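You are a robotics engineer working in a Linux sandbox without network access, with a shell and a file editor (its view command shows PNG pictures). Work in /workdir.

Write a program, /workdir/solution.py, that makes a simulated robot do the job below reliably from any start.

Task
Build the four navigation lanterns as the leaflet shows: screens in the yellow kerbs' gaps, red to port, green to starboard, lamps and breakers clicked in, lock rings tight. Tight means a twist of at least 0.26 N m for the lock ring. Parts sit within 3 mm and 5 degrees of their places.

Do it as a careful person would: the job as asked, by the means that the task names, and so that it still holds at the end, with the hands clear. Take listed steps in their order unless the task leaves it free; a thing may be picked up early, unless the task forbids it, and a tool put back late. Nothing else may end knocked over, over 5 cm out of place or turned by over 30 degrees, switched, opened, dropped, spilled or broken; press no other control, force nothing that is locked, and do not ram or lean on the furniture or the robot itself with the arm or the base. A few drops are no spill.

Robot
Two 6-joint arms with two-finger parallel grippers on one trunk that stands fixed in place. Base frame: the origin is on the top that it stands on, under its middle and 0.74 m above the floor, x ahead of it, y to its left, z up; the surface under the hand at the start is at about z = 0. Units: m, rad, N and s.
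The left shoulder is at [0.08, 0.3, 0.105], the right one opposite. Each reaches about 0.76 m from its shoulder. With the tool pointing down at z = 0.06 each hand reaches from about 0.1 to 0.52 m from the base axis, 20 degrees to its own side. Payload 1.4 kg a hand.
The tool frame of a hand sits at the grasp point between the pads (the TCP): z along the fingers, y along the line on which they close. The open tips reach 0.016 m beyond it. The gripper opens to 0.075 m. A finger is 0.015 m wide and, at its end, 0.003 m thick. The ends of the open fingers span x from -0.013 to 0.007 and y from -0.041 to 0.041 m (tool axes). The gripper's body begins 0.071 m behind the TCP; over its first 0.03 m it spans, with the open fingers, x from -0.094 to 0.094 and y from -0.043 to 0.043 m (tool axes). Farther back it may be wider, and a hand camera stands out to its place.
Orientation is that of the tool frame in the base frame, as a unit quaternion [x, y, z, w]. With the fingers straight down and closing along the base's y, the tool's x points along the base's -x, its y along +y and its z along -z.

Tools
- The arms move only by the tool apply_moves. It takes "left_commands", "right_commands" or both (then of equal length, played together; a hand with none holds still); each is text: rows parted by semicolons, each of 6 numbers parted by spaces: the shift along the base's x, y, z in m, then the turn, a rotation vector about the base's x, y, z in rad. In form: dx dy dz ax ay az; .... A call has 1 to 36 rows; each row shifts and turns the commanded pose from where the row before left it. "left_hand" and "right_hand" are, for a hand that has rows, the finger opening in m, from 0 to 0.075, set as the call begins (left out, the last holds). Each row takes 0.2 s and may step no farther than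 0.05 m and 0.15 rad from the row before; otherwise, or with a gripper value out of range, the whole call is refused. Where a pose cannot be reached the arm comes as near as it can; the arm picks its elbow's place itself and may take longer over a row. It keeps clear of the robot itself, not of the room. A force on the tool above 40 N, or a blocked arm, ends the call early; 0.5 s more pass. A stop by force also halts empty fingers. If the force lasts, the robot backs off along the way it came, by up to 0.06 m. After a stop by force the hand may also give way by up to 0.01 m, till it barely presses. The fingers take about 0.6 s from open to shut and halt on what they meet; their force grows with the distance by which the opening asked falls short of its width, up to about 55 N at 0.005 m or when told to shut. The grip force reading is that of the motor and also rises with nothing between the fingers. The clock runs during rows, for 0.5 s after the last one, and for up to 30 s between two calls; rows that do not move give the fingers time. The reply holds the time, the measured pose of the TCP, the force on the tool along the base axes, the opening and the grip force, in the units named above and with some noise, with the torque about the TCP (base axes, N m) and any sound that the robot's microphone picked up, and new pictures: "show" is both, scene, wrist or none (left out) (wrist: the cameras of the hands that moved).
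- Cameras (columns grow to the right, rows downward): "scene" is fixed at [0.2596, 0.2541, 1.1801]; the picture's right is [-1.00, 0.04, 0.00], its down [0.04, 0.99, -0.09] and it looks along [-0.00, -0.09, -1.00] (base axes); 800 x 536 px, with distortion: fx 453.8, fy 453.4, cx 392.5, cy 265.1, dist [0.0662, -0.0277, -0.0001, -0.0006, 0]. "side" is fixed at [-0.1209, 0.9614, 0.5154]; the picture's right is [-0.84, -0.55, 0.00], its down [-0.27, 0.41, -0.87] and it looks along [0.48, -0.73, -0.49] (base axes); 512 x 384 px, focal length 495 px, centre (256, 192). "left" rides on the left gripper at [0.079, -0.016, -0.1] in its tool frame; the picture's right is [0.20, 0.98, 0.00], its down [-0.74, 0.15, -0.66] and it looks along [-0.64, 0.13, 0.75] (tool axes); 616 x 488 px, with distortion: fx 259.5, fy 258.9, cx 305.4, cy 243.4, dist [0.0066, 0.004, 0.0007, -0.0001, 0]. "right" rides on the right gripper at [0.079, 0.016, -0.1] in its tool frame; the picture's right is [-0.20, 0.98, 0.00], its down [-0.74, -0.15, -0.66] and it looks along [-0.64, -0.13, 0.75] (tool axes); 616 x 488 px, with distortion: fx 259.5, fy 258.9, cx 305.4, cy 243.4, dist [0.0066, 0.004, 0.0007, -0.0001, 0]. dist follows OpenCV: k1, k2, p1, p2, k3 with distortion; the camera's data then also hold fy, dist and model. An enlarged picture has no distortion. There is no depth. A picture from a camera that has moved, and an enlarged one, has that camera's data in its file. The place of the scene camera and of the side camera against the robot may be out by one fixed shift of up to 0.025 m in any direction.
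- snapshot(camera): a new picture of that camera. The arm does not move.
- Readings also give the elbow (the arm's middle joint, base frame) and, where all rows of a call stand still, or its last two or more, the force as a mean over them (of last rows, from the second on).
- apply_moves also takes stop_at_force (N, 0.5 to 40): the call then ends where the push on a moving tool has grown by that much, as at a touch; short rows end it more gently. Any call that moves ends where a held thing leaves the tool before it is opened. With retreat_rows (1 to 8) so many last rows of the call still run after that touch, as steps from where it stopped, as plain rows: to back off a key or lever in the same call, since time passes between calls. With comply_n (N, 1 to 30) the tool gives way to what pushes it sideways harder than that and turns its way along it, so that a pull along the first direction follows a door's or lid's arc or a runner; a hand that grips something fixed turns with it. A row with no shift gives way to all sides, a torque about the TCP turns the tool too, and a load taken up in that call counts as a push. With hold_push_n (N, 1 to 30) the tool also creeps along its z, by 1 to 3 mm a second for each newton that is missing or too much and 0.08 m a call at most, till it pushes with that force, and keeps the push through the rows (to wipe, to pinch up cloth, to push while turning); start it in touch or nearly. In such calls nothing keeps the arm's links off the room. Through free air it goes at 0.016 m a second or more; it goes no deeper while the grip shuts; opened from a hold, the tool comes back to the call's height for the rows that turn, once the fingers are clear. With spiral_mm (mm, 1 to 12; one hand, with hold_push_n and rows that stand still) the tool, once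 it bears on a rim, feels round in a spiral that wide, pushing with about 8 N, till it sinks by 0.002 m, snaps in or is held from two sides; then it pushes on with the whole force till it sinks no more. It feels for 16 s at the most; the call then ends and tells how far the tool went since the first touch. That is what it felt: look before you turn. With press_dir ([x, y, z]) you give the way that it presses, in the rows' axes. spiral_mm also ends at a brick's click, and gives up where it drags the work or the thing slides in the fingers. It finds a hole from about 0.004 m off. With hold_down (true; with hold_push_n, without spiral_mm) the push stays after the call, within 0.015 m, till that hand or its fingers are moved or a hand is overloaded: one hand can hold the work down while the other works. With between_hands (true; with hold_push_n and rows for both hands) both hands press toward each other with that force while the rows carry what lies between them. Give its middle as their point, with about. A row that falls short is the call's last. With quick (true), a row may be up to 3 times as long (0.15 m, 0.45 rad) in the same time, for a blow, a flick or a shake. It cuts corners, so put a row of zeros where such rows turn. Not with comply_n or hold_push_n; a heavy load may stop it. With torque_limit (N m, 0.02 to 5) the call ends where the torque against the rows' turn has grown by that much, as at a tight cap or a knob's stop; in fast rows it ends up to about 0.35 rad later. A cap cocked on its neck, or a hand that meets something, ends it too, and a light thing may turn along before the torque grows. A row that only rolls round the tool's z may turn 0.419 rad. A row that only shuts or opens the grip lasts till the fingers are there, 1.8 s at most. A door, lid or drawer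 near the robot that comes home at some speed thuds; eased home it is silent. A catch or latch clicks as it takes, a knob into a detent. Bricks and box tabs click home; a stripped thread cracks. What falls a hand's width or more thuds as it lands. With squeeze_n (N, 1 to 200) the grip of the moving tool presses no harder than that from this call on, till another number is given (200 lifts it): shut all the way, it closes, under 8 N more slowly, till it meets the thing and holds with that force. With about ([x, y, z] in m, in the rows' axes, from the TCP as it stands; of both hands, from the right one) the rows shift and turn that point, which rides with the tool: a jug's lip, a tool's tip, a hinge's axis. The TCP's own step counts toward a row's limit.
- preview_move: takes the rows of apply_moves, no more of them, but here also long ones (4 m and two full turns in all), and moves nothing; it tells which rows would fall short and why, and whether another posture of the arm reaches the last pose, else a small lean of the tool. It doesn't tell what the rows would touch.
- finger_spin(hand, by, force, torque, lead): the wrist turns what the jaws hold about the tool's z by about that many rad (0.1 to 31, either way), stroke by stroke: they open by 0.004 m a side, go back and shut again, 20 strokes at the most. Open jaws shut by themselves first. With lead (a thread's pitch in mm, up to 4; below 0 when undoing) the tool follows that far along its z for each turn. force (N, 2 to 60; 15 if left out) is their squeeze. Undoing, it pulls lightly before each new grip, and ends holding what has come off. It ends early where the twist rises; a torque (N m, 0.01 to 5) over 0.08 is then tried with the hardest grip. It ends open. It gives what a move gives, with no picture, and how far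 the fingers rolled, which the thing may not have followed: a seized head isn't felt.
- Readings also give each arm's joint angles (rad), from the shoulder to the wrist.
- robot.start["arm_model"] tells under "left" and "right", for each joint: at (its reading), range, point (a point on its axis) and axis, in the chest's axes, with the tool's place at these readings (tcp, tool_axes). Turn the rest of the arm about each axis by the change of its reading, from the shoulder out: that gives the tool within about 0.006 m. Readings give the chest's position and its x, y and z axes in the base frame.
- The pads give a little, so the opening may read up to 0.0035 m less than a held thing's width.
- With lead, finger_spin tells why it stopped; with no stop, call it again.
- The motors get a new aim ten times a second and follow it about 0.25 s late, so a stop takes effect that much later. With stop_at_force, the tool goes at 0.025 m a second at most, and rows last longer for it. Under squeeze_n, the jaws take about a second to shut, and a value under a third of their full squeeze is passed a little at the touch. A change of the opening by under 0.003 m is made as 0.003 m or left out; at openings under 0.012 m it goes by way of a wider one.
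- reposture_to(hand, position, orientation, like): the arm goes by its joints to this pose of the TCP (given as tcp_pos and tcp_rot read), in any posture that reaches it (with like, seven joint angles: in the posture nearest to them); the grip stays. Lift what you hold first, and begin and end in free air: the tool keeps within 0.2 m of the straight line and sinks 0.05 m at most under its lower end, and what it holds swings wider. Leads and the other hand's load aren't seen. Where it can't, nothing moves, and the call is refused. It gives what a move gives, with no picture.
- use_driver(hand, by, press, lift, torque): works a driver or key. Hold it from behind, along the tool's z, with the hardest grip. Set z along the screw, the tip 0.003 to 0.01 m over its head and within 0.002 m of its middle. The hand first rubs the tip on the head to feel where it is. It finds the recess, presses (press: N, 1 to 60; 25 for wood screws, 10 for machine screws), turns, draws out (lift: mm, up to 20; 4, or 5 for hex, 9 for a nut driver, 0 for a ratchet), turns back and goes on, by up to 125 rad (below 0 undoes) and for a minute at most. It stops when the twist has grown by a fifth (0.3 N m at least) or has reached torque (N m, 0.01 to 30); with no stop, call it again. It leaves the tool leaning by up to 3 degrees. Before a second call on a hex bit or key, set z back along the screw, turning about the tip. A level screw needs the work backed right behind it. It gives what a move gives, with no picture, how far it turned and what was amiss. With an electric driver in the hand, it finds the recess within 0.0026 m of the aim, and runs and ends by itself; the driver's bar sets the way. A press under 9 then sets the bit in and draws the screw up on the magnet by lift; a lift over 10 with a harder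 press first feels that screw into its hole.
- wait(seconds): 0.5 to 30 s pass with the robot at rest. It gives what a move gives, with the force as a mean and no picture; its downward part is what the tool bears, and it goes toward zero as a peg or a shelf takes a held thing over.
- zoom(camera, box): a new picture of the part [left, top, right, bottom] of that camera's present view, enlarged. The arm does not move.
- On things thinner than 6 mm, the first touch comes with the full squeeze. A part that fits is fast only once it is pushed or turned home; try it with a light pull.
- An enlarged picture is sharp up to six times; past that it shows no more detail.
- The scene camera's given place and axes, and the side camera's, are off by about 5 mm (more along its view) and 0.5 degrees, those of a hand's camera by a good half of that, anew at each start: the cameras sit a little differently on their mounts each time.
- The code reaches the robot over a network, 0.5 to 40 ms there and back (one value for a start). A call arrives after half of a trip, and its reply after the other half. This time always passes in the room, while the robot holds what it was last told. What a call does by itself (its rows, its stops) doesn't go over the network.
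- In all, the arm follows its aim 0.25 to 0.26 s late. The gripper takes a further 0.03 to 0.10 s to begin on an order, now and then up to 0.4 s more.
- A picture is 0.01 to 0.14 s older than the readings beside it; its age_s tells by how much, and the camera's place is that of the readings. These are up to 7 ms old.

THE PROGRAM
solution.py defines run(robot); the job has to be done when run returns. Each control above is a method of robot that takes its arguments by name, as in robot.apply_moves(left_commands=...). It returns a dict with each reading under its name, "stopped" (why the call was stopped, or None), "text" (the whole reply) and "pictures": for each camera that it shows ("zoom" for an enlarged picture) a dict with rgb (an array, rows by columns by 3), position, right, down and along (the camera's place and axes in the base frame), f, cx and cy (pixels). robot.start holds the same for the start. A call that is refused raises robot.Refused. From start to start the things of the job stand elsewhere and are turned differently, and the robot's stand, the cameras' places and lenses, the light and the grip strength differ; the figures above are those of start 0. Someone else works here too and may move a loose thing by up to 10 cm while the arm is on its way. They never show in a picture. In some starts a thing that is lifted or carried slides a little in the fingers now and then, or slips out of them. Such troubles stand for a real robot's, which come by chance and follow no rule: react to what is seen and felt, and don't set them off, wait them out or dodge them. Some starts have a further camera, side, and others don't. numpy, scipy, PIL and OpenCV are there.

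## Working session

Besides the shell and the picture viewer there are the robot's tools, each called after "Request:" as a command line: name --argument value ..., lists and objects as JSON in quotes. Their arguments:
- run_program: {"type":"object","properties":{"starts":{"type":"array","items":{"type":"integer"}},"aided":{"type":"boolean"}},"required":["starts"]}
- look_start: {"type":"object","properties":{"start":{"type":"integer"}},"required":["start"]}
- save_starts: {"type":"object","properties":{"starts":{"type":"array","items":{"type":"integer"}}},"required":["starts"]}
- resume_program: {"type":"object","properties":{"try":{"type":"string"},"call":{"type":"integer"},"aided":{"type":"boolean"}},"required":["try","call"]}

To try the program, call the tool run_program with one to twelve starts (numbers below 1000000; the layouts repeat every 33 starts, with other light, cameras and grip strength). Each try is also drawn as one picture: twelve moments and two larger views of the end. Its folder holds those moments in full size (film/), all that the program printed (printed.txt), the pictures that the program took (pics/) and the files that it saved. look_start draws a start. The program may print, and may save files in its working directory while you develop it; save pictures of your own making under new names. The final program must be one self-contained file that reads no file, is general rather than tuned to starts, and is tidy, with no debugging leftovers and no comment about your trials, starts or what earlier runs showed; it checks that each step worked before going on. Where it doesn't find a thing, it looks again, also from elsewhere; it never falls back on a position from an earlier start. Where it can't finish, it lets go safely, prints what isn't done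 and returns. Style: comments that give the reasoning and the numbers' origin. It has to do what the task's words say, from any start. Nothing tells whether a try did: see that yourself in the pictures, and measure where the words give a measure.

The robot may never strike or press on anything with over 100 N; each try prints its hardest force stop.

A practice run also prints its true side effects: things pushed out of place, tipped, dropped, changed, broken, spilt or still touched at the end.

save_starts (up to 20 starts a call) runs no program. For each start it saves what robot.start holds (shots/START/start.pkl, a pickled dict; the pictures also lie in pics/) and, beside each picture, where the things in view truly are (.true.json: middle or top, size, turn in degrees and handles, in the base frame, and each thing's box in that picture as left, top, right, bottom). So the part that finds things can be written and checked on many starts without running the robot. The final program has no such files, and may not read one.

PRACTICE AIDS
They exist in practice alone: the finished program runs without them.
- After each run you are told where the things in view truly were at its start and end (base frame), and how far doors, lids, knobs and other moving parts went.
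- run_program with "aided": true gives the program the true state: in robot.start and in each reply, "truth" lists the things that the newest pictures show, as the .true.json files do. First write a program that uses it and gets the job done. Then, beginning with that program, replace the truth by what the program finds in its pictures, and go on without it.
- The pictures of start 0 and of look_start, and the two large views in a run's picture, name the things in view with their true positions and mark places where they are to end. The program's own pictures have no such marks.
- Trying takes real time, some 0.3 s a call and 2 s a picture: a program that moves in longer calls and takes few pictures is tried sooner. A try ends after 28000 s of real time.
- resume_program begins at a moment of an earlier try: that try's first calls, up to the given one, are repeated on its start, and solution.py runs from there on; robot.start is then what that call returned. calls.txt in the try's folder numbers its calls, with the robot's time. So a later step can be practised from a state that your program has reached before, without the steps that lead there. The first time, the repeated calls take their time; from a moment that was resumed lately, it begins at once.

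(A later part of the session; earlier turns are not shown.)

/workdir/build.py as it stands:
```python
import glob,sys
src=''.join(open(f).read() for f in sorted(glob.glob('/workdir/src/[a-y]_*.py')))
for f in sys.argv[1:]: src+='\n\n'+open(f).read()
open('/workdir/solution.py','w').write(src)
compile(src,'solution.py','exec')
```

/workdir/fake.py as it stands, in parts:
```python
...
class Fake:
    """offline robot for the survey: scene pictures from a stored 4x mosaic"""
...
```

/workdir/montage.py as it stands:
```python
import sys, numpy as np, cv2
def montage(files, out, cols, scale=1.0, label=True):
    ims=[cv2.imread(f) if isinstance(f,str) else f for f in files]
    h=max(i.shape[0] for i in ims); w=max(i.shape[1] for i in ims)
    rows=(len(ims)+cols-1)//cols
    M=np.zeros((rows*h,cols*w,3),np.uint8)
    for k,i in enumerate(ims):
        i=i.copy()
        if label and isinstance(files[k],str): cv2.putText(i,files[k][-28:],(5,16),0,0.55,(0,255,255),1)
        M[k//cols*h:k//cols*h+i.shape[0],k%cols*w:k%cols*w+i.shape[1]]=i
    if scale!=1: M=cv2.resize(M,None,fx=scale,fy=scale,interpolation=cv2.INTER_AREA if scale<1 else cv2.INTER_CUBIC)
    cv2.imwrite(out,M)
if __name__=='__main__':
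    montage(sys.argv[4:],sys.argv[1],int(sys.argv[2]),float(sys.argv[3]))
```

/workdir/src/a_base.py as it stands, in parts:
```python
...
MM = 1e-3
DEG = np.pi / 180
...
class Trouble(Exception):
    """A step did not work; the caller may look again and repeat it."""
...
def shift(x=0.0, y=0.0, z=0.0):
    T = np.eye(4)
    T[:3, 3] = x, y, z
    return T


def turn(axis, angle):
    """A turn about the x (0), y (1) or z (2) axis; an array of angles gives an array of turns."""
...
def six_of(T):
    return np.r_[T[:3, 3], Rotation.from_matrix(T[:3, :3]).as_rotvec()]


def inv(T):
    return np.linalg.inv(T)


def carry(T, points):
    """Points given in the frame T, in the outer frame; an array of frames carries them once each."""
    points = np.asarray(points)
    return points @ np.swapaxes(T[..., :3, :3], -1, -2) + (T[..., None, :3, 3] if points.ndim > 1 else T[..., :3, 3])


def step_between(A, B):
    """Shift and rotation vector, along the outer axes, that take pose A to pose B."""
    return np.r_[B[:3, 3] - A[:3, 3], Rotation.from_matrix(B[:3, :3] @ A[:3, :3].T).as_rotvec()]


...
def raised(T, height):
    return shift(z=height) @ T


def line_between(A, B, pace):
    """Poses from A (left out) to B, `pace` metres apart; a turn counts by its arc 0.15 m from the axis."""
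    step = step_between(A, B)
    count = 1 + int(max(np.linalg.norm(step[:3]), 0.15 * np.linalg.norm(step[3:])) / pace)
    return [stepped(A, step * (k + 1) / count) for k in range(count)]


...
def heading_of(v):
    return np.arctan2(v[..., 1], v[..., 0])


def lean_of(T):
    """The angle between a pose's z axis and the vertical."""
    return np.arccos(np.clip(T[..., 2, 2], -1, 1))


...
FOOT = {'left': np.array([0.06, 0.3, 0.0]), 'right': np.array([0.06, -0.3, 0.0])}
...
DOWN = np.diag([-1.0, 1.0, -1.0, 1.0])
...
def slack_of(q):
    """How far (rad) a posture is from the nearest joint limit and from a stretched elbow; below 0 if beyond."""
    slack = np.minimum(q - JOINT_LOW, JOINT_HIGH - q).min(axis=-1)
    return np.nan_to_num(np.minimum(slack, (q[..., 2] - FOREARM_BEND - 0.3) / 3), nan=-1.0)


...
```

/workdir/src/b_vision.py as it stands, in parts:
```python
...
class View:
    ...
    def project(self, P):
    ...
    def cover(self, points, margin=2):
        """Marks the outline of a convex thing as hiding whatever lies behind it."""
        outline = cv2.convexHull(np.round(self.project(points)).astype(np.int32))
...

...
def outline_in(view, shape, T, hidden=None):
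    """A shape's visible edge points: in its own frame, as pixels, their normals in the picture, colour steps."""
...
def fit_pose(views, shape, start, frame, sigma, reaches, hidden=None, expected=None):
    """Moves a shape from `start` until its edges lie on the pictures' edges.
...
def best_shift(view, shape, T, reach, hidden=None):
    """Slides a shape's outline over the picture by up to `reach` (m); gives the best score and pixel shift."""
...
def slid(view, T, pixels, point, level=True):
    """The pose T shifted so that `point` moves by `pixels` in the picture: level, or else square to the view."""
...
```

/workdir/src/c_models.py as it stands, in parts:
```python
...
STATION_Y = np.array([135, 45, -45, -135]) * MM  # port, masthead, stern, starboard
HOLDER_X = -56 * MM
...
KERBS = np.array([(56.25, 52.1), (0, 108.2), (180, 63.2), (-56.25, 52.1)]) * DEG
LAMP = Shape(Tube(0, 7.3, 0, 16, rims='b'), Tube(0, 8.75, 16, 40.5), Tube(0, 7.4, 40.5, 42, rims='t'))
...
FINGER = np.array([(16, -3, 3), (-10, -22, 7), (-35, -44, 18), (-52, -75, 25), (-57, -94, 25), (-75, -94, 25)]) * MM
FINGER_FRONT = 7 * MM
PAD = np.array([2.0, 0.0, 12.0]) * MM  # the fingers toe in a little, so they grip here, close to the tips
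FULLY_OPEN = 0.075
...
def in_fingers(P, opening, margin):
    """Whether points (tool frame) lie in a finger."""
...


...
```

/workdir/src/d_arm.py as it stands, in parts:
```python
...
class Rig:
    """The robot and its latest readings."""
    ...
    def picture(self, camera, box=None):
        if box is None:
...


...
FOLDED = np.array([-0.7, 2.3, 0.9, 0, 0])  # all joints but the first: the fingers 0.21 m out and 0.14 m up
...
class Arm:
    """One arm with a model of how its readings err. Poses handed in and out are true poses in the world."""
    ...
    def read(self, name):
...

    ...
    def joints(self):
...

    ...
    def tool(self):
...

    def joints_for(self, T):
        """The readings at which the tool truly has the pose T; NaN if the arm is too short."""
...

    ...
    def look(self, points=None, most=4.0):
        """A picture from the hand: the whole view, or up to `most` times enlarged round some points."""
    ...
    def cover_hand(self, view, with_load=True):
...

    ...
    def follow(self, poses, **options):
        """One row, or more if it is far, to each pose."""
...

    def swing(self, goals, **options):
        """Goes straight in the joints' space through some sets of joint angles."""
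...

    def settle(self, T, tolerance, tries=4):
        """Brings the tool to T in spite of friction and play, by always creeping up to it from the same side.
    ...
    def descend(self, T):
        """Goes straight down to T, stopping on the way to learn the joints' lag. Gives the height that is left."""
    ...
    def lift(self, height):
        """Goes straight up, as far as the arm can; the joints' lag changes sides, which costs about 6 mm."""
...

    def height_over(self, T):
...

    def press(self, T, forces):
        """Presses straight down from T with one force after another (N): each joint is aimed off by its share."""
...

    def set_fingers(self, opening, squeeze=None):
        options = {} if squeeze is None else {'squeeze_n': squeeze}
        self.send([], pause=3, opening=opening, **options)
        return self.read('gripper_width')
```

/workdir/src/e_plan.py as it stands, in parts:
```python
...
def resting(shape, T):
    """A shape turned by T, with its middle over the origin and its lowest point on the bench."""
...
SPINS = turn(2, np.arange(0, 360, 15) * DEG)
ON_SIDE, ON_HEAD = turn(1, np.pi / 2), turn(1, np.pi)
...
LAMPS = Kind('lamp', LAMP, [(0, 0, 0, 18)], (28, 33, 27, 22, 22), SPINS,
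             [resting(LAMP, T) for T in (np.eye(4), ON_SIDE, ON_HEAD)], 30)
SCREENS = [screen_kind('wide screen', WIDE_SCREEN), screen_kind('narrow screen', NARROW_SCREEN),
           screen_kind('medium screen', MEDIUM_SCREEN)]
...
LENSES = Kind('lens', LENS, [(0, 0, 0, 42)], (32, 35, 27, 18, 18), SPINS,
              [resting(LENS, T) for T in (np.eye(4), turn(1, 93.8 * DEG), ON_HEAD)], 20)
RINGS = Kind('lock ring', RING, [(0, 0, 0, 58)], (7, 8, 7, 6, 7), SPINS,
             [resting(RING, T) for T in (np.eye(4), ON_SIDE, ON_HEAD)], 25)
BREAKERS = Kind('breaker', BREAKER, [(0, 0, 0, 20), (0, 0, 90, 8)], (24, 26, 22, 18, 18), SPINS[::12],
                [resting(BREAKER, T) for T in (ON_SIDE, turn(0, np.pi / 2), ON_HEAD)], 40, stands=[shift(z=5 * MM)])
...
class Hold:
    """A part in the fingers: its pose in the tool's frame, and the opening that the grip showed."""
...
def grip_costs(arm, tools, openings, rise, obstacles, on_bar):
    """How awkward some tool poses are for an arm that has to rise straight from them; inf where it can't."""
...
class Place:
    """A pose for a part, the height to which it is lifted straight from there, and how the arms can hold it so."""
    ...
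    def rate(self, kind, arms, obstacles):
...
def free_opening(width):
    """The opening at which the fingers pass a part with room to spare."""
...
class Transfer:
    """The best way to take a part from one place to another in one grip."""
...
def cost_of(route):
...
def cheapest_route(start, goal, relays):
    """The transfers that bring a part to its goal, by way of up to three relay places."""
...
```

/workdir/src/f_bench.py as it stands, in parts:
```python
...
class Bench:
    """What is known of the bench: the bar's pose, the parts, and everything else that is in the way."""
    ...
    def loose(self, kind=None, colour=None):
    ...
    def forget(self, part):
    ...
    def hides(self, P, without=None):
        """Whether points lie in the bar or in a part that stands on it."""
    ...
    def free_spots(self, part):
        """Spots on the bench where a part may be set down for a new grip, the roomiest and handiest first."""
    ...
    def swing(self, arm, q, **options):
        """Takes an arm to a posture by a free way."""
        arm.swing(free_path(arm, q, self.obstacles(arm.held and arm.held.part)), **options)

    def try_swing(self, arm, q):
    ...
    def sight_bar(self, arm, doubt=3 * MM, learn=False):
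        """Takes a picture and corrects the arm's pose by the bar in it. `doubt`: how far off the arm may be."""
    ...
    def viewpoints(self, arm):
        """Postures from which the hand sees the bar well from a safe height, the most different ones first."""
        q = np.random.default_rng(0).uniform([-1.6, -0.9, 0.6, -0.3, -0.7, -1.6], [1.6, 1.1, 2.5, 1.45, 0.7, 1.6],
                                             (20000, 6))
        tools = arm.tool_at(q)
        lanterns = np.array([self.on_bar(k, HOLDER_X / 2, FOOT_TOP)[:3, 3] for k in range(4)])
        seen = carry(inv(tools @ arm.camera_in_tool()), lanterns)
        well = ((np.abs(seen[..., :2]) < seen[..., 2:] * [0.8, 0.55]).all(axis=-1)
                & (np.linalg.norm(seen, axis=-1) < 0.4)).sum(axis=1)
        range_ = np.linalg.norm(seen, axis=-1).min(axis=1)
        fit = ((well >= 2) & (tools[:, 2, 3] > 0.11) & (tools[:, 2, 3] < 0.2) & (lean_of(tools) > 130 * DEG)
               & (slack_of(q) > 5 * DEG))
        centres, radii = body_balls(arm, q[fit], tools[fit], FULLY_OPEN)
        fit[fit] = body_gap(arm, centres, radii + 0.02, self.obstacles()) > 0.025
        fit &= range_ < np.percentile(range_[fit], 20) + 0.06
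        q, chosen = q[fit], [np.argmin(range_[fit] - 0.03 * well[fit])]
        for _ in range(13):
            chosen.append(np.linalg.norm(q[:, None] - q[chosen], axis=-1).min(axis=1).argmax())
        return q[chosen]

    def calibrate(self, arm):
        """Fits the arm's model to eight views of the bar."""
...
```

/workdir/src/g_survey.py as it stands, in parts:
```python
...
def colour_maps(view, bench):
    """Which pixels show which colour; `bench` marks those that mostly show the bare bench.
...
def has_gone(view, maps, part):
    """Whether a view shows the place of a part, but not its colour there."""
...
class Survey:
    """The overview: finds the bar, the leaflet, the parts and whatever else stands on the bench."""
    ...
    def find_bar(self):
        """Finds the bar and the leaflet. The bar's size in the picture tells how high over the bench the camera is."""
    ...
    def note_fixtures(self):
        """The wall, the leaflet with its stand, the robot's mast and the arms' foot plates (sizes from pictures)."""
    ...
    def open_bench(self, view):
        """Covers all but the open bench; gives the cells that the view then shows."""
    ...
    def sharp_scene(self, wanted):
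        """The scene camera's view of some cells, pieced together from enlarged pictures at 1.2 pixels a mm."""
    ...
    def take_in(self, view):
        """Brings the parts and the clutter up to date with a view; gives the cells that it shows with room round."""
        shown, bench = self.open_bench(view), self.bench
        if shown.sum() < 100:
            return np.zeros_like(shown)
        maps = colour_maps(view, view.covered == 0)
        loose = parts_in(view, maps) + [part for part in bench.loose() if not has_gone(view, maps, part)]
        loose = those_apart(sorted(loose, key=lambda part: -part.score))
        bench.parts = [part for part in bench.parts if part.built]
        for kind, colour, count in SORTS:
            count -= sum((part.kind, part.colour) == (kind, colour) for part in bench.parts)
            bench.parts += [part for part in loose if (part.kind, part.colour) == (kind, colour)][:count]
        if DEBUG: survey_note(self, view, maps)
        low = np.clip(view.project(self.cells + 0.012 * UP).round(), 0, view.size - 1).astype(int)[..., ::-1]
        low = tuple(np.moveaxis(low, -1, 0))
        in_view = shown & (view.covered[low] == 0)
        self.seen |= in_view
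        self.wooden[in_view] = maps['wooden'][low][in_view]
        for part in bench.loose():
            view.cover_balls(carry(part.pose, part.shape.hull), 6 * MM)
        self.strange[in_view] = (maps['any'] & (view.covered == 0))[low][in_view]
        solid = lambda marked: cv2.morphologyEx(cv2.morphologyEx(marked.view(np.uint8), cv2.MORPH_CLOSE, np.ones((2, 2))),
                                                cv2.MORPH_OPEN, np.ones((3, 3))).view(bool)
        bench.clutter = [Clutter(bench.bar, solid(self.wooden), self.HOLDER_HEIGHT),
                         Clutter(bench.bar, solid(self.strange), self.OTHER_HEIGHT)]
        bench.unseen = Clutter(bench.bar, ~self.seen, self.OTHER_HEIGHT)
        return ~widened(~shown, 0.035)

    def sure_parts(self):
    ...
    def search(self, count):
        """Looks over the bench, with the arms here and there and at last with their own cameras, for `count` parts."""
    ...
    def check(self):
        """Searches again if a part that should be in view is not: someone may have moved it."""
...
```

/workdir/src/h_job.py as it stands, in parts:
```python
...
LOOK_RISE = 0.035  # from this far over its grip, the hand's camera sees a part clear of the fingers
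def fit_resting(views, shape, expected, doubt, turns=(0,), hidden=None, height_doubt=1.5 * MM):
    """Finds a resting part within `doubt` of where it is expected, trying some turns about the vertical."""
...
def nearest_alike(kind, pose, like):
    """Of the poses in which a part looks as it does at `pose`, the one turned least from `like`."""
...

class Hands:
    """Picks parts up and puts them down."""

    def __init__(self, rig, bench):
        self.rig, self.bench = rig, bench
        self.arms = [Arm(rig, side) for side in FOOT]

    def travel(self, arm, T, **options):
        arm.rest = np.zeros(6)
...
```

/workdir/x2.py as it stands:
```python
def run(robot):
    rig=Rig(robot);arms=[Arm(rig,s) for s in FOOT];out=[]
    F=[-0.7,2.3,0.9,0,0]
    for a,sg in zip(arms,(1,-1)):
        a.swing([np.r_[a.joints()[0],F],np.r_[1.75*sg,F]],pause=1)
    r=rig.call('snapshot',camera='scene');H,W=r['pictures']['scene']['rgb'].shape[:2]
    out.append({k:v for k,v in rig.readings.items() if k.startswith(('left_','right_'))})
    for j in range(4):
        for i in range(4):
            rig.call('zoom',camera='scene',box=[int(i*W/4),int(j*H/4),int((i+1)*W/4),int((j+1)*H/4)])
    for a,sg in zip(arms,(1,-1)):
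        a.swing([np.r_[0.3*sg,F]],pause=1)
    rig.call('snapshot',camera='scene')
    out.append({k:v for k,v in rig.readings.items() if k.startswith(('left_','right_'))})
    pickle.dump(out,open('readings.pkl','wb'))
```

```bash
cd /workdir && git mv src/h_job.py src/h_hands.py 2>/dev/null || mv src/h_job.py src/h_hands.py; python - <<'EOF'
def sub(path, old, new):
    s=open(path).read(); assert s.count(old)==1,(path,old,s.count(old)); open(path,'w').write(s.replace(old,new))
def between(path, a, b, new):
    s=open(path).read(); i=s.index(a); j=s.index(b,i) if b else len(s); open(path,'w').write(s[:i]+new+s[j:])
sub('src/f_bench.py','self.obstacles(arm.held and arm.held.part)','self.obstacles()')
between('src/h_hands.py','class Hands:',None,'''def padded(shape, pose, factor):
    """A shape's outline points, spread out round its middle."""
    return carry(pose, shape.middle + (shape.hull - shape.middle) * factor)


class Hands:
    """Picks parts up and puts them down. A part that is held is not among the bench's."""

    def __init__(self, arms, bench):
        self.arms, self.bench = arms, bench

    def travel(self, arm, T, **options):
        """Takes the tool to a pose by a free way, with the other arm folded away to its own side."""
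        if not self.bench.try_swing(arm.other, arm.other.parked):
            raise Trouble(f'the {arm.other.side} arm is in the way')
        arm.rest = np.zeros(6)
        q = arm.joints_for(T)
        if not slack_of(q) > -1 * DEG:
            raise Trouble(f'the {arm.side} arm does not reach that far')
        self.bench.swing(arm, q, pause=1, **options)

    def route(self, part, goal):
        """The transfers that bring a part to a place, setting it down on the way where it has to be."""
        kind, obstacles = part.kind, self.bench.obstacles(part)
        start = Place(part.pose, LOOK_RISE).rate(kind, self.arms, obstacles)
        route, relays = [Transfer(start, goal.rate(kind, self.arms, obstacles))], []
        if not np.isfinite(start.costs.min() + goal.costs.min()):
            return route
        upright, lying = ([rest for rest in kind.rests if low < rest[2, 2] <= high] for low, high in ((0.9, 1), (-0.9, 0.9)))
        spots = self.bench.free_spots(part)
        # A part that stands is the easier to take again, and stays where it is put.
        for batch, rests in ((spots, upright), (spots[:8], lying), (spots[8:], lying)):
            if cost_of(route) < (2 if rests is upright else 4) * Transfer.EFFORT * len(route):
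                break
            for spot, rest in itertools.product(batch, rests):
                spins = SPINS[:1] if kind.round and rests is upright else SPINS[::2]
                relays += [Place(spot @ spin @ rest, LOOK_RISE).rate(kind, self.arms, obstacles) for spin in spins]
            route = cheapest_route(start, goal, relays)
        return route

    def locate(self, arm, part):
        """Corrects a resting part's pose by a close picture."""
        view = arm.look(padded(part.shape, part.pose, 1.3))
        arm.cover_hand(view)
        for other in self.bench.parts:
            ranges = [np.linalg.norm(one.middle() - view.pose[:3, 3]) for one in (other, part)]
            if 0.04 < ranges[0] < ranges[1] - 0.015:
                view.cover(carry(other.pose, other.shape.hull))
        spins = (0,) if part.kind.round and abs(part.pose[2, 2]) > 0.9 else np.array([0, -12, 12]) * DEG
        fit = fit_resting([view], part.shape, part.pose, 12 * MM, spins, lambda P: self.bench.hides(P, part))
        if DEBUG: note('locate', view, part.shape, fit, part.pose)
        if fit.support < 0.42 or fit.count < 25:
            self.bench.forget(part)
            raise Trouble(f'the {part} is not where it was')
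        part.pose = nearest_alike(part.kind, fit.pose, part.pose)

    def pick(self, part, transfer):
        arm, kind = self.arms[transfer.arm], part.kind
        planned = transfer.start.tools[transfer.arm][transfer.grip]
        grip, width = inv(part.pose) @ planned, kind.widths[transfer.grip]
        self.travel(arm, raised(planned, LOOK_RISE), opening=FULLY_OPEN)
        self.locate(arm, part)
        T = part.pose @ grip
        arm.follow(line_between(arm.tool(), raised(T, LOOK_RISE), 0.02), opening=free_opening(width), pause=1)
        self.bench.forget(part)
        left = arm.descend(T)
        if DEBUG: print('   at grip', s6(step_between(T, arm.tool())))
        if left > 5 * MM:
            raise Trouble(f'the fingers came down on something at the {part}')
        found = arm.set_fingers(0, kind.squeeze)
        if DEBUG: print(f'   gripped {found / MM:.1f} of {width / MM:.1f}', arm.read('finger_force'))
        if not width - 5 * MM < found < width + 3 * MM:
            arm.set_fingers(free_opening(max(width, found)))
            raise Trouble(f'the fingers missed the {part}')
        pose = inv(arm.tool()) @ part.pose
        pose[1, 3] = inv(grip)[1, 3]  # the fingers centre what they take
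        arm.held = Hold(part, pose, found)
        arm.lift(LOOK_RISE)
        return arm

    def measure_hold(self, arm):
        """Corrects the held part's pose in the fingers by a close picture; it may have slid and turned there."""
        hold = arm.held
        if not arm.still_holds():
            raise Trouble(f'the {hold.part} slipped out of the fingers')
        view = arm.look(padded(hold.shape, arm.tool() @ hold.pose, 1.3))
        to_tool, pads, expected = inv(view.tool), view.tool @ shift(*PAD), view.tool @ hold.pose

        def hidden(P):
            return in_fingers(carry(to_tool, P), view.opening, 0.7 * MM)

        starts = [expected]
        for angle in np.array([0, -12, 12, -25, 25]) * DEG:
            T = pads @ turn(1, angle) @ inv(pads) @ expected
            starts.append(slid(view, T, best_shift(view, hold.shape, T, 8 * MM, hidden)[1], pads[:3, 3], level=False))
        fits = [fit_pose([view], hold.shape, start, pads, [2 * MM, 0.5 * MM, 2 * MM, 1 * DEG, 5 * DEG, 3 * DEG],
                         np.array([3, 2, 1, 0.6, 0.5]) * MM, hidden) for start in starts]
        fit = max(fits, key=lambda fit: fit.support + 0.06 * (fit is fits[0]))
        if DEBUG: note('hold', view, hold.shape, fit, expected, hidden, frame=pads, more=[round(f.support, 2) for f in fits])
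        hold.pose = to_tool @ fit.pose

    def tool_for(self, arm, pose):
        """The tool's pose, close to its present turn, that puts the held part at `pose`."""
        return nearest_alike(arm.held.part.kind, pose, arm.tool() @ arm.held.pose) @ inv(arm.held.pose)

    def release(self, arm, pose, rise):
        """Lets go of a part that has come to rest. The load comes off first, or the soft arm would spring down."""
        part = arm.held.part
        arm.follow([arm.tool()])
        arm.set_fingers(free_opening(arm.held.width))
        arm.held, part.pose, part.score = None, pose, 1.0
        self.bench.parts.append(part)
        arm.lift(rise)

    def set_down(self, arm, planned, pose):
        """Stands the held part on the bench; `planned` is the tool's pose that should do it."""
        self.travel(arm, raised(planned, LOOK_RISE))
        self.measure_hold(arm)
        T = self.tool_for(arm, pose)
        arm.follow(line_between(arm.tool(), raised(T, LOOK_RISE), 0.02))
        left = arm.descend(raised(T, -2 * MM))
        if DEBUG: print('   set down', s6(step_between(T, arm.tool())))
        if left > 10 * MM:
            raise Trouble(f'something lies where the {arm.held.part} was to go')
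        self.release(arm, T @ arm.held.pose, LOOK_RISE)

    def put_aside(self, arm):
        """Sets the held part down wherever the arm best can: at rest if it may be, else just as it is held."""
        hold, kind = arm.held, arm.held.part.kind
        rests = kind.rests + [resting(hold.shape, DOWN @ hold.pose)]
        poses = np.array(self.bench.free_spots(hold.part))[:, None, None] @ SPINS[:, None] @ np.array(rests)
        costs = grip_costs(arm, poses @ inv(hold.pose), free_opening(hold.width), LOOK_RISE, self.bench.obstacles(), False)
        costs += 3 * np.arange(len(rests)) + 0.1 * np.arange(len(poses))[:, None, None]
        if not np.isfinite(costs.min()):
            raise Trouble(f'there is no room to put the {hold.part} down')
        pose = poses[np.unravel_index(costs.argmin(), costs.shape)]
        self.set_down(arm, pose @ inv(hold.pose), pose)
''')
sub('src/d_arm.py','''    def set_fingers(''','''    def still_holds(self):
        """Whether the part is still between the fingers; if not, it is forgotten."""
        if self.held and self.read('gripper_width') < 0.6 * self.held.width:
            self.held = None
        return self.held is not None

    def set_fingers(''')
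open('src/i_job.py','w').write('''
# ------------------------------------------------------------------------------------------------------- the job

STATIONS = ('port', 'masthead', 'stern', 'starboard')


class Seat:
    """Where a part belongs. Heights are those of the part's underside over the bench, in mm.

    It comes down from `clear`, can hang up on a rim at `catch`, comes to rest at `rests`, and is pressed or screwed
    on from there to `home`.
    """

    def __init__(self, station, kind, colour, clear, catch, rests, home, x=0.0, heading=0.0):
        self.station, self.kind, self.colour = station, kind, colour
        self.on_bar = shift(x, STATION_Y[station], rests * MM) @ turn(2, heading)
        self.rise, self.catch, self.sink = (clear - rests) * MM, (catch - rests) * MM, (rests - home) * MM
        self.part, self.done = None, False
        self.turned = 0.0  # how far a lock ring has been screwed on

    def __str__(self):
        return f'{STATIONS[self.station]} {self.kind.name}'


def leaflet_steps():
    """The leaflet's five steps, each with its four seats from port to starboard."""
    screens = zip((SCREENS[k] for k in (0, 1, 2, 0)), ('black', 'blue', 'grey', 'black'))
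    return [[Seat(k, LAMPS, 'white', 50, 41.2, 28, 26) for k in range(4)],
            [Seat(k, *screen, 75, 41.2, 35.8, 35.8, heading=KERBS[k, 0] + np.pi) for k, screen in enumerate(screens)],
            [Seat(k, LENSES, colour, 79, 71.8, 35.8, 35.8) for k, colour in enumerate(('red', 'clear', 'clear', 'green'))],
            [Seat(k, RINGS, 'black', 93, 75, 33, 29) for k in range(4)],
            [Seat(k, BREAKERS, colour, 40, 29.9, 23, 22, x=HOLDER_X)
             for k, colour in enumerate(('purple', 'red', 'orange', 'purple'))]]


class Job:
    # Where a part is aimed at each try, from its seat: along the hand's camera's line of sight, where a picture
    # tells least, and across it (mm); and its turn (degrees).
    AIMS = [(0, 0, 0), (0, 0, 0), (1.1, 0, 0), (-1.1, 0, 0), (0, 0.9, 3), (0, -0.9, -3), (2.2, 0, -3), (-2.2, 0, 3),
            (1.2, 1.2, 0), (-1.2, -1.2, 0), (1.2, -1.2, 0), (-1.2, 1.2, 0)]
    THREAD_PITCH = 2 * MM
    # A free-running ring reads up to 0.15 N m from the joints' friction, so this reading means 0.33 N m or more.
    TIGHT = 0.48

    def __init__(self, robot):
        self.rig, self.bench = Rig(robot), Bench()
        self.arms = left, right = [Arm(self.rig, side) for side in FOOT]
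        left.other, right.other = right, left
        self.hands, self.survey = Hands(self.arms, self.bench), Survey(self.rig, self.bench, self.arms)
        self.steps = leaflet_steps()
        self.seats = [seat for step in self.steps for seat in step]

    def prepare(self):
        for arm in self.arms:
            arm.swing([np.r_[arm.joints()[0], FOLDED], arm.parked], pause=1)  # back and up, over everything
        self.survey.find_bar()
        for arm in self.arms:
            self.bench.try_swing(arm.other, arm.other.parked)
            self.bench.calibrate(arm)
        self.survey.note_fixtures()
        self.survey.search(len(self.seats))

    def build(self):
        for number, step in enumerate(self.steps):
            for _, seat in itertools.product(range(6), step):
                # Nothing goes on a lantern that lacks an earlier part; the breakers stand apart.
                ready = seat.kind is BREAKERS or number == 0 or self.steps[number - 1][seat.station].done
                if ready and not seat.done:
                    self.attempt(seat)

    def attempt(self, seat):
        if DEBUG: print(f'== {seat} t={self.rig.readings["clock"]:.0f}')
        try:
            if seat.part is None:
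                self.bring(seat)
            if seat.kind is RINGS:
                self.screw(seat)
            elif seat.sink:
                self.click(seat)
            seat.done = True
        except Trouble as trouble:
            print(f'{seat}: {trouble}')
            self.clear_hands()
            if self.survey.sure_parts() < len(self.seats):
                self.survey.search(len(self.seats))

    def clear_hands(self):
        """Lifts the hands off the work and sets down what they hold."""
        for arm in self.arms:
            for _ in range(3):
                try:
                    if not arm.still_holds() and arm.opening == 0:
                        arm.follow([arm.tool()])
                        arm.set_fingers(free_opening(arm.read('gripper_width')))
                    if arm.tool()[2, 3] < 0.1:
                        arm.lift(min(0.1 - arm.tool()[2, 3], 0.06))
                    if arm.still_holds():
                        self.hands.put_aside(arm)
                    break
                except Trouble as trouble:
                    print(trouble)

    def bring(self, seat):
        """Fetches the handiest part of the right sort, by way of other grips if need be, and puts it in its seat."""
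        goal = Place(self.bench.bar @ seat.on_bar, seat.rise, on_bar=True)
        for _ in range(5):
            self.survey.check()
            routes = {part: self.hands.route(part, goal) for part in self.bench.loose(seat.kind, seat.colour)}
            if not routes:
                raise Trouble('the part is not to be seen')
            part = min(routes, key=lambda part: cost_of(routes[part]) + 20 * (part.score < Survey.SURE))
            if not np.isfinite(cost_of(routes[part])):
                raise Trouble('no arm can bring the part there')
            transfer = routes[part][0]
            if DEBUG: route_note(part, routes[part])
            arm = self.hands.pick(part, transfer)
            planned = transfer.end.tools[transfer.arm][transfer.grip]
            if transfer.end is goal:
                return self.insert(arm, planned, seat)
            self.hands.set_down(arm, planned, transfer.end.pose)
        raise Trouble('the part does not come within reach')

    def insert(self, arm, planned, seat):
        """Lowers the held part into its seat. Where it hangs up, it is lifted, measured and aimed anew."""
        pose, part = self.bench.bar @ seat.on_bar, arm.held.part
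        self.hands.travel(arm, raised(planned, seat.rise))
        seat.snaps = self.rig.snaps
        for along, across, spin in self.AIMS:
            self.hands.measure_hold(arm)
            T = self.hands.tool_for(arm, pose @ turn(2, spin * DEG))
            stands = T @ arm.held.pose
            T = shift(*turn(2, heading_of(T[:3, 0]))[:3, :2] @ [along * MM, across * MM]) @ T
            arm.settle(raised(T, seat.rise), 1 * MM, tries=1)
            self.bench.sight_bar(arm)
            arm.settle(raised(T, seat.rise), 0.4 * MM)
            if DEBUG: print('   over', s6(step_between(raised(T, seat.rise), arm.tool())))
            if self.goes_in(arm, T, seat):
                self.hands.release(arm, stands, seat.rise + 6 * MM)
                seat.arm, seat.tool = arm, T
                return self.inspect(arm, part, seat)
            arm.lift(seat.rise - arm.height_over(T))
        raise Trouble('the part does not go in')

    @staticmethod
    def goes_in(arm, T, seat):
        """Lowers the tool to T and 3 mm beyond. The arm is so soft that it pushes with 6 N at most on the way."""
        height = seat.rise
        for goal, allowed in ((seat.catch - 8 * MM, seat.catch - 3.5 * MM), (-3 * MM, min(0.6 * seat.catch, 4 * MM))):
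            if goal > 0 or goal == -3 * MM:
                arm.follow(line_between(raised(T, height), raised(T, goal), 4 * MM), pause=1)
                if DEBUG: print('   down', round(goal / MM, 1), s6(step_between(T, arm.tool())), arm.read('ft_force'))
                if arm.height_over(T) > allowed:
                    return False
                height = goal
        return True

    def measure_seated(self, arm, part):
        """Where a part on the bar truly stands, against the bar in the same view."""
        self.bench.sight_bar(arm)
        view = arm.look(padded(part.shape, part.pose, 1.3))
        arm.cover_hand(view)
        hidden = lambda P: self.bench.hides(P, part)
        fits = [fit_pose([view], part.shape, raised(part.pose, height), shift(*part.middle()),
                         [1.5 * MM, 1.5 * MM, 4 * MM, 2 * DEG, 2 * DEG, 6 * DEG], np.array([3, 2, 1, 0.6, 0.5]) * MM,
                         hidden, expected=part.pose) for height in (0, 5 * MM)]
        fit = max(fits, key=lambda fit: fit.support + 0.05 * (fit is fits[0]))
        if DEBUG: note('seated', view, part.shape, fit, part.pose, hidden, more=[round(f.support, 2) for f in fits])
        return fit

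    def inspect(self, arm, part, seat):
        part.built = True
        fit = self.measure_seated(arm, part)
        seat.part = part

    def click(self, seat):
        """Presses a lamp or a breaker home with the shut fingers' tips, harder and harder until it snaps."""
        arm, part, T = seat.arm, seat.part, seat.tool.copy()
        T[:3, 3] = 0
        ends = carry(T, [(FINGER_FRONT, 0, FINGER[0, 0]), (FINGER[0, 1], 0, FINGER[0, 0])])
        touching = ends[ends[:, 2].argmin()] if np.ptp(ends[:, 2]) > MM else ends.mean(axis=0)
        T[:3, 3] = carry(self.bench.bar @ seat.on_bar, [0, 0, part.shape.height]) - touching
        if not 5 * MM < arm.height_over(T) < 0.04 or np.linalg.norm(arm.tool()[:2, 3] - T[:2, 3]) > 0.02:
            self.hands.travel(arm, raised(T, 0.02))
            self.bench.sight_bar(arm)
        arm.set_fingers(4 * MM, 200)
        arm.settle(raised(T, 8 * MM), 0.8 * MM, tries=3)
        arm.follow([raised(T, 5 * MM), raised(T, 2 * MM), T])
        force = 0
        for harder in range(12, 37, 4):  # they snap at 16 to 19 N; the robot stops by itself at 40 N
            if self.rig.snaps == seat.snaps:
                arm.press(T, np.linspace(force, harder, 5)[1:])
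                force = harder
                if DEBUG: print('   press', force, s6(step_between(T, arm.tool())), arm.read('ft_force'))
        arm.press(T, np.linspace(force, 0, 5)[1:])
        arm.lift(0.02)
        if self.rig.snaps == seat.snaps:
            raise Trouble('the part does not click in')
        part.pose = raised(self.bench.bar @ seat.on_bar, -seat.sink)

    def best_stroke(self, seat):
        """The arm, the grip and the first and last heading of the longest clockwise stroke round a ring."""
        grips, obstacles = RINGS.grips[:5], self.bench.obstacles(seat.part)
        tools, options = (self.bench.bar @ seat.on_bar @ SPINS)[None] @ grips[:, None], []
        for arm in self.arms:
            low, high = (grip_costs(arm, tools, 0.07, rise, obstacles, True) for rise in (5 * MM, seat.rise))
            for half in (4, 3, 2, 1):  # in steps of 15 degrees
                costs = np.max([high] + [np.roll(low, k, axis=1) for k in range(-half, half + 1)], axis=0) + 16 / half
                grip, middle = np.unravel_index(costs.argmin(), costs.shape)
                options.append((costs.min() + 2 * (arm is not seat.arm), arm, grips[grip],
                                (middle + half) * 15 * DEG, (middle - half) * 15 * DEG))
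        cost, *stroke = min(options, key=lambda option: option[0])
        if DEBUG: print('   stroke', round(cost, 1), stroke[0].side, round(180 - lean_of(stroke[1]) / DEG), np.array(stroke[2:]) / DEG)
        if not np.isfinite(cost):
            raise Trouble('no arm can turn the ring')
        return stroke

    def screw(self, seat):
        """Screws a lock ring down, stroke by stroke, until the twist shows it tight."""
        arm, grip, first, last = self.best_stroke(seat)

        def tool_at(heading, lower=0.0):
            sunk = min(seat.turned / (2 * np.pi) * self.THREAD_PITCH, seat.sink)
            return raised(self.bench.bar @ seat.on_bar, -sunk - lower) @ turn(2, heading) @ grip

        def turn_to(start, end, lower):
            arm.follow([tool_at(a, lower) for a in np.linspace(start, end, 2 + int(abs(end - start) / 0.125))[1:]])

        heading = (first + last) / 2
        self.hands.travel(arm, raised(tool_at(heading), seat.rise), opening=0.07)
        self.bench.sight_bar(arm)
        arm.follow([raised(tool_at(heading), seat.rise)])
        if arm.descend(tool_at(heading)) > 5 * MM:
            raise Trouble('the fingers came down on something')
        twist, squeeze, limit = 0.0, 24, seat.turned + 7 * np.pi  # it takes two turns
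        while twist < self.TIGHT and seat.turned < limit:
            turn_to(heading, first, 0)
            heading, slipped = first, 0.0
            found = arm.set_fingers(0, squeeze)
            if abs(found - RINGS.widths[0]) > 4 * MM:
                raise Trouble('the fingers missed the ring')
            while twist < self.TIGHT and heading > last + 1e-3 and slipped < 20 * DEG:
                # The twist rises within 10 degrees, and fingers that slip much farther would walk off the ring.
                step = min(20 * DEG if twist < 0.25 else 4 * DEG, heading - last)
                turn_to(heading, heading - step, 2 * MM)
                heading, seat.turned, twist = heading - step, seat.turned + step, arm.read('moment')[2]
                slipped += step * (twist > 0.25)
                if DEBUG: print(f'   turn {seat.turned / DEG:.0f} {twist:.2f}', s6(step_between(tool_at(heading), arm.tool())), arm.read('ft_force'), found)
            squeeze += 8 * (slipped >= 20 * DEG)
            arm.follow([arm.tool()])
            arm.set_fingers(0.07)
            if twist < self.TIGHT:
                twist = 0.0
        turn_to(heading, (first + last) / 2, 0)
        arm.lift(seat.rise)
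        if twist < self.TIGHT:
            raise Trouble('the ring does not take the thread')
        seat.part.pose = raised(self.bench.bar @ seat.on_bar, -seat.sink)
        self.measure_seated(arm, seat.part)

    def leave(self):
        self.clear_hands()
        for arm in self.arms:
            self.bench.try_swing(arm, arm.parked)


def run(robot):
    job = Job(robot)
    if DEBUG: JOB.append(job)
    try:
        job.prepare()
        job.build()
    except (Trouble, robot.Refused) as trouble:
        print(f'Giving up: {trouble}')
    if job.bench.bar is not None:
        job.leave()
    undone = [str(seat) for seat in job.seats if not seat.done]
    print(f'Not done: {", ".join(undone)}.' if undone else 'All four lanterns are built.')
''')
open('x0.py','w').write('''import pickle, time
np.set_printoptions(precision=1,suppress=True,linewidth=190,floatmode='fixed')
def s6(s): return np.r_[s[:3]/MM,s[3:]/DEG]
DEBUG=True
SHOWN=[0];JOB=[];CALLS=[0]
def note(tag,view,shape,fit,expected,hidden=None,keep=True,frame=None,more=''):
    SHOWN[0]+=1
    m=shift(*shape.middle) if hasattr(shape,'middle') else inv(expected)@view.tool
    if frame is None: d=step_between(expected@m,fit.pose@m)
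    else: d=six_of(inv(frame)@fit.pose@inv(expected)@frame)
    print('  ',tag,f'#{SHOWN[0]} c{CALLS[0]}',round(fit.support,2),fit.count,s6(d),more)
    if keep:
        im=(255*(view.rgb[:,:,::-1]/255.)**.7).astype(np.uint8)
        for p in outline_in(view,shape,fit.pose,hidden)[1]: cv2.circle(im,tuple(np.round(p).astype(int)),1,(0,255,0),-1)
        cv2.imwrite(f'fit{SHOWN[0]:03d}_{tag}.jpg',im)
    if tag in('hold','seated','locate'):
        pickle.dump(dict(pose=view.pose,tool=view.tool,opening=view.opening,focal=view.focal,centre=view.centre,dist=view.dist,fit=fit.pose,expected=expected,call=CALLS[0],
            shape=[k for k,v in globals().items() if v is shape][0],jpg=cv2.imencode('.jpg',view.rgb,[cv2.IMWRITE_JPEG_QUALITY,95])[1]),open(f'fit{SHOWN[0]:03d}.pkl','wb'))
def heard(reply):
    CALLS[0]+=1
    for l in reply['text'].split('\\n'):
        if l.startswith(('heard','stopped')) or 'reach' in l: print(f'   !! c{CALLS[0]}',l[:200])
def route_note(part,R):
    print('  ',part,f'{part.score:.2f}',part.middle()/MM,[('LR'[t.arm],round(part.kind.leans[t.grip]/DEG),float(round(t.cost,1)),*map(int,t.end.pose[:2,3]/MM)) for t in R])
def survey_note(S,view,maps):
    SHOWN[0]+=1;P=S.bench.loose()
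    print('   survey',f'#{SHOWN[0]} c{CALLS[0]}',view.camera,S.sure_parts(),len(S.bench.parts),[f'{p} {p.score:.2f}' for p in P if p.score<.68])
    im=view.rgb[:,:,::-1].copy();im[view.covered>0]//=2
    for p in P:
        for a in outline_in(view,p.shape,p.pose)[1]: cv2.circle(im,tuple(np.round(a).astype(int)),1,(0,255,0),-1)
        cv2.putText(im,f'{p.colour[:3]} {p.kind.name[:4]} {p.score:.2f}',tuple(np.round(view.project(p.middle())).astype(int)-40),0,len(im)/2300,(0,255,255),2)
    k=min(1,1400/im.shape[1]);cv2.imwrite(f'fit{SHOWN[0]:03d}_survey.jpg',cv2.resize(im,None,fx=k,fy=k,interpolation=cv2.INTER_AREA))
def dump(job,name='state.pkl'):
    b=job.bench;S=job.survey
    pickle.dump(dict(bar=b.bar,parts=[(p.kind.name,p.colour,p.pose,p.score,p.built) for p in b.parts],leaflet=S.leaflet,seen=S.seen,wooden=S.wooden,strange=S.strange,correction=S.correction,
        arms=[(a.errors,a.mount,a.given_mount) for a in job.arms]),open(name,'wb'))
''')
open('x3.py','w').write('''
def run(robot):
    job=Job(robot);t=time.time()
    try: job.prepare()
    finally:
        dump(job)
    print('sure',job.survey.sure_parts(),'cpu',round(time.process_time()),'clock',job.rig.readings['clock'])
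''')
EOF
python build.py x0.py x3.py && cat > t16.py <<'EOF'
from fake import *
exec(open('x0.py').read())
os.makedirs('/tmp/o',exist_ok=True)
for s in map(int,sys.argv[1:]):
    F=Fake(f'/workdir/runs/012_start{s}');os.chdir('/tmp/o');t=time.time()
    job=Job(F);S=job.survey;S.find_bar();S.take_in(S.sharp_scene(np.ones_like(S.seen)));print(time.time()-t,F.n);S.check if 0 else 0
    v=S.picture();S.open_bench(v);m=colour_maps(v,v.covered==0);print([str(p) for p in job.bench.loose() if has_gone(v,m,p)],time.time()-t)
    im=np.stack([job.bench.clutter[0].away==0,job.bench.clutter[1].away==0,~S.seen],-1)[::-1,::-1]*np.array([255,255,90]);cv2.imwrite(f'cl{s}.png',im[:,:,::-1].astype(np.uint8))
EOF
python t16.py 0 1 2 3 4 5 6 7 8 9 10 11 && python montage.py /tmp/m1.png 4 1 /tmp/o/cl?.png /tmp/o/cl1?.png
```

```text
Traceback (most recent call last):
  File "/workdir/t16.py", line 6, in <module>
    job=Job(F);S=job.survey;S.find_bar();S.take_in(S.sharp_scene(np.ones_like(S.seen)));print(time.time()-t,F.n);S.check if 0 else 0
                            ~~~~~~~~~~^^
  File "<string>", line 1513, in find_bar
  File "<string>", line 1507, in picture
  File "<string>", line 649, in picture
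  File "<string>", line 644, in call
NameError: name 'DEBUG' is not defined
```

```bash
cd /workdir && cat > dev.py <<'EOF'

import pickle,glob,json,sys,os,linecache
_src=''.join(open(f).read() for f in sorted(glob.glob('/workdir/src/[a-y]_*.py')))+'\n\n'+open('/workdir/x0.py').read()
open('/tmp/all.py','w').write(_src)
exec(compile(_src,'/tmp/all.py','exec'))
from montage import montage
def draw(view,shape,T,hidden=None,im=None,col=(0,255,0),k=2):
    if im is None: im=cv2.resize((255*(view.rgb[:,:,::-1]/255.)**.7).astype(np.uint8),None,fx=k,fy=k,interpolation=cv2.INTER_CUBIC)
    for a in outline_in(view,shape,T,hidden)[1]: cv2.circle(im,tuple(np.round((a+.5)*k-.5).astype(int)),1,col,-1)
    return im
def show6(T): 
    s=six_of(T);return np.r_[s[:3]*1000,s[3:]/DEG]
EOF
sed -i '/^exec(open(.x0.py.)/d' t16.py; python t16.py 0 1 2 3 4 5 6 7 8 9 10 11 && python montage.py /tmp/m1.png 4 1 /tmp/o/cl?.png /tmp/o/cl1?.png
```

```text
bar [333.4  57.4  20.6  -0.0   0.0   0.1] 0.94
   survey #1 c11 scene 20 20 ['white lamp 0.67', 'white lamp 0.67', 'black lock ring 0.65']
12.310414791107178 11
['white lamp'] 12.351528882980347
bar [ 334.3 -237.7   20.2   -0.0    0.0    0.4] 0.94
   survey #2 c24 scene 14 16 ['white lamp 0.67', 'white lamp 0.65', 'white lamp 0.61', 'purple breaker 0.53']
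9.807219743728638 12
[] 9.841218709945679
bar [330.7 248.9  10.1  -0.0   0.0   0.6] 0.9
   survey #3 c37 scene 13 16 ['black wide screen 0.53', 'red lens 0.44', 'green lens 0.47']
9.705636978149414 12
[] 9.742100715637207
bar [ 342.8 -138.7   29.5    0.0   -0.0    0.2] 0.92
   survey #4 c50 scene 16 19 ['white lamp 0.67', 'white lamp 0.58', 'white lamp 0.45', 'black lock ring 0.62']
9.911811351776123 12
[] 9.952939748764038
bar [ 332.8 -147.2   12.4   -0.0    0.0    0.3] 0.91
   survey #5 c62 scene 19 20 ['white lamp 0.67', 'white lamp 0.66', 'white lamp 0.66', 'white lamp 0.65', 'blue narrow screen 0.59']
8.94898772239685 11
[] 8.990872621536255
bar [ 340.5 -256.6   21.9   -0.0   -0.0    0.4] 0.91
   survey #6 c75 scene 17 18 ['white lamp 0.68', 'white lamp 0.63', 'white lamp 0.62']
11.4919273853302 12
[] 11.535454511642456
bar [ 333.7 -132.9   18.5    0.0   -0.0    0.2] 0.88
   survey #7 c87 scene 15 18 ['white lamp 0.53', 'white lamp 0.51', 'white lamp 0.47']
11.029702425003052 11
[] 11.070475578308105
bar [ 339.4 -253.5    8.8    0.0   -0.0   -0.1] 0.92
   survey #8 c100 scene 17 17 ['white lamp 0.68']
8.674521207809448 12
[] 8.716126441955566
bar [323.8  55.1  11.1  -0.0   0.0  -0.6] 0.91
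   survey #9 c113 scene 18 19 ['white lamp 0.68', 'white lamp 0.63', 'blue narrow screen 0.65', 'black lock ring 0.55']
8.440109491348267 12
[] 8.477500200271606
bar [331.3 149.4  18.0  -0.0   0.0   0.3] 0.95
   survey #10 c125 scene 17 18 ['white lamp 0.67', 'white lamp 0.65', 'white lamp 0.64', 'black lock ring 0.42']
8.536452293395996 11
[] 8.57793378829956
bar [ 335.6 -244.3   19.0   -0.0    0.0    0.3] 0.88
   survey #11 c138 scene 15 17 ['white lamp 0.65', 'white lamp 0.63', 'white lamp 0.58', 'grey medium screen 0.43']
8.444387435913086 12
[] 8.482264518737793
bar [332.3 244.4  16.8  -0.0  -0.0   0.6] 0.89
   survey #12 c152 scene 15 17 ['white lamp 0.63', 'white lamp 0.57', 'white lamp 0.57']
10.619148254394531 13
[] 10.653703212738037
```

```bash
cd /workdir && cat > ed.py <<'EOF'
def sub(path, old, new):
    path='/workdir/src/'+path if '/' not in path and path[1]=='_' else path
    s=open(path).read(); assert s.count(old)==1,(path,old,s.count(old)); open(path,'w').write(s.replace(old,new))
def between(path, a, b, new):
    path='/workdir/src/'+path if '/' not in path and path[1]=='_' else path
    s=open(path).read(); i=s.index(a); j=s.index(b,i) if b else len(s); open(path,'w').write(s[:i]+new+s[j:])
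EOF
python - <<'EOF'
from ed import *
sub('e_plan.py','[resting(LAMP, T) for T in (np.eye(4), ON_SIDE, ON_HEAD)]','[resting(LAMP, T) for T in (ON_SIDE, np.eye(4), ON_HEAD)]')
sub('h_hands.py','''        costs += 3 * np.arange(len(rests)) + 0.1 * np.arange(len(poses))[:, None, None]
''','''        costs += np.r_[[3 - 3 * rest[2, 2] for rest in kind.rests], 9] + 0.1 * np.arange(len(poses))[:, None, None]
''')
EOF
python build.py x0.py x3.py
```

```text
(no output)
```

View /tmp/m1.png

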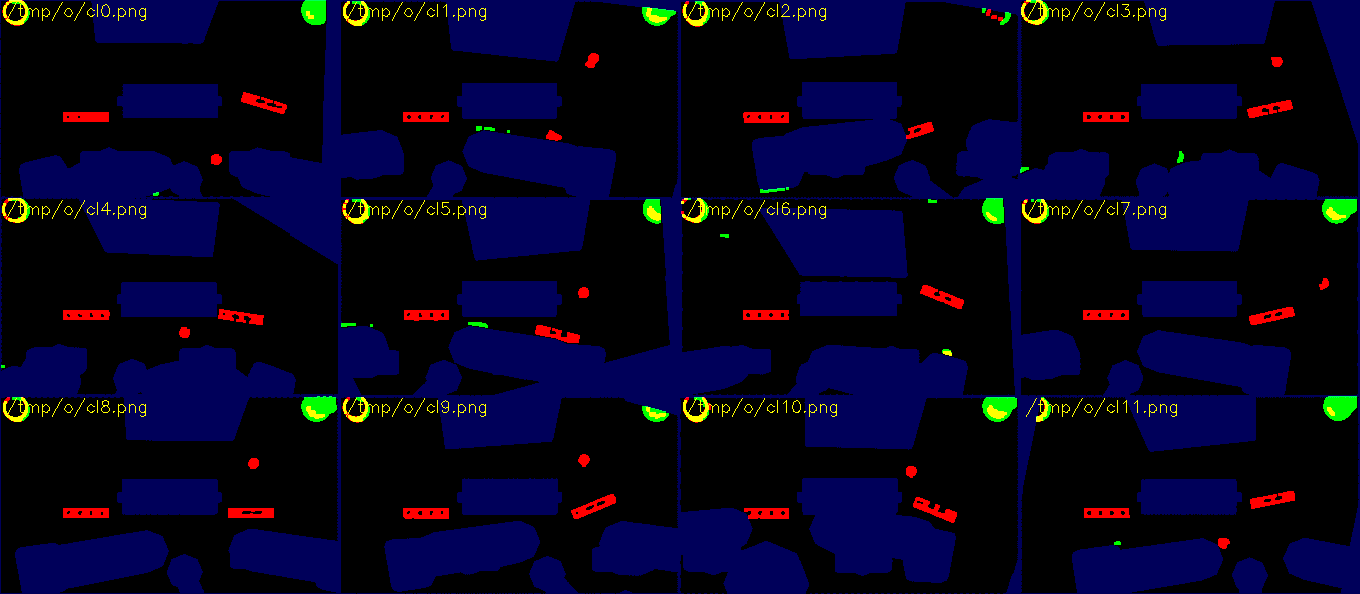

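```bash
cd /workdir && python - <<'EOF'
from ed import *
sub('g_survey.py','''        self.wooden[in_view] = maps['wooden'][low][in_view]
        for part in bench.loose():
''','''        self.wooden[in_view] = (maps['wooden'] & ~maps['red'])[low][in_view]
        for part in bench.loose():
''')
EOF
python t16.py 0 1 2 3 4 5 6 7 8 9 10 11 >/dev/null && python montage.py /tmp/m1.png 4 1 /tmp/o/cl?.png /tmp/o/cl1?.png; python build.py x0.py x3.py
```

```text
(no output)
```

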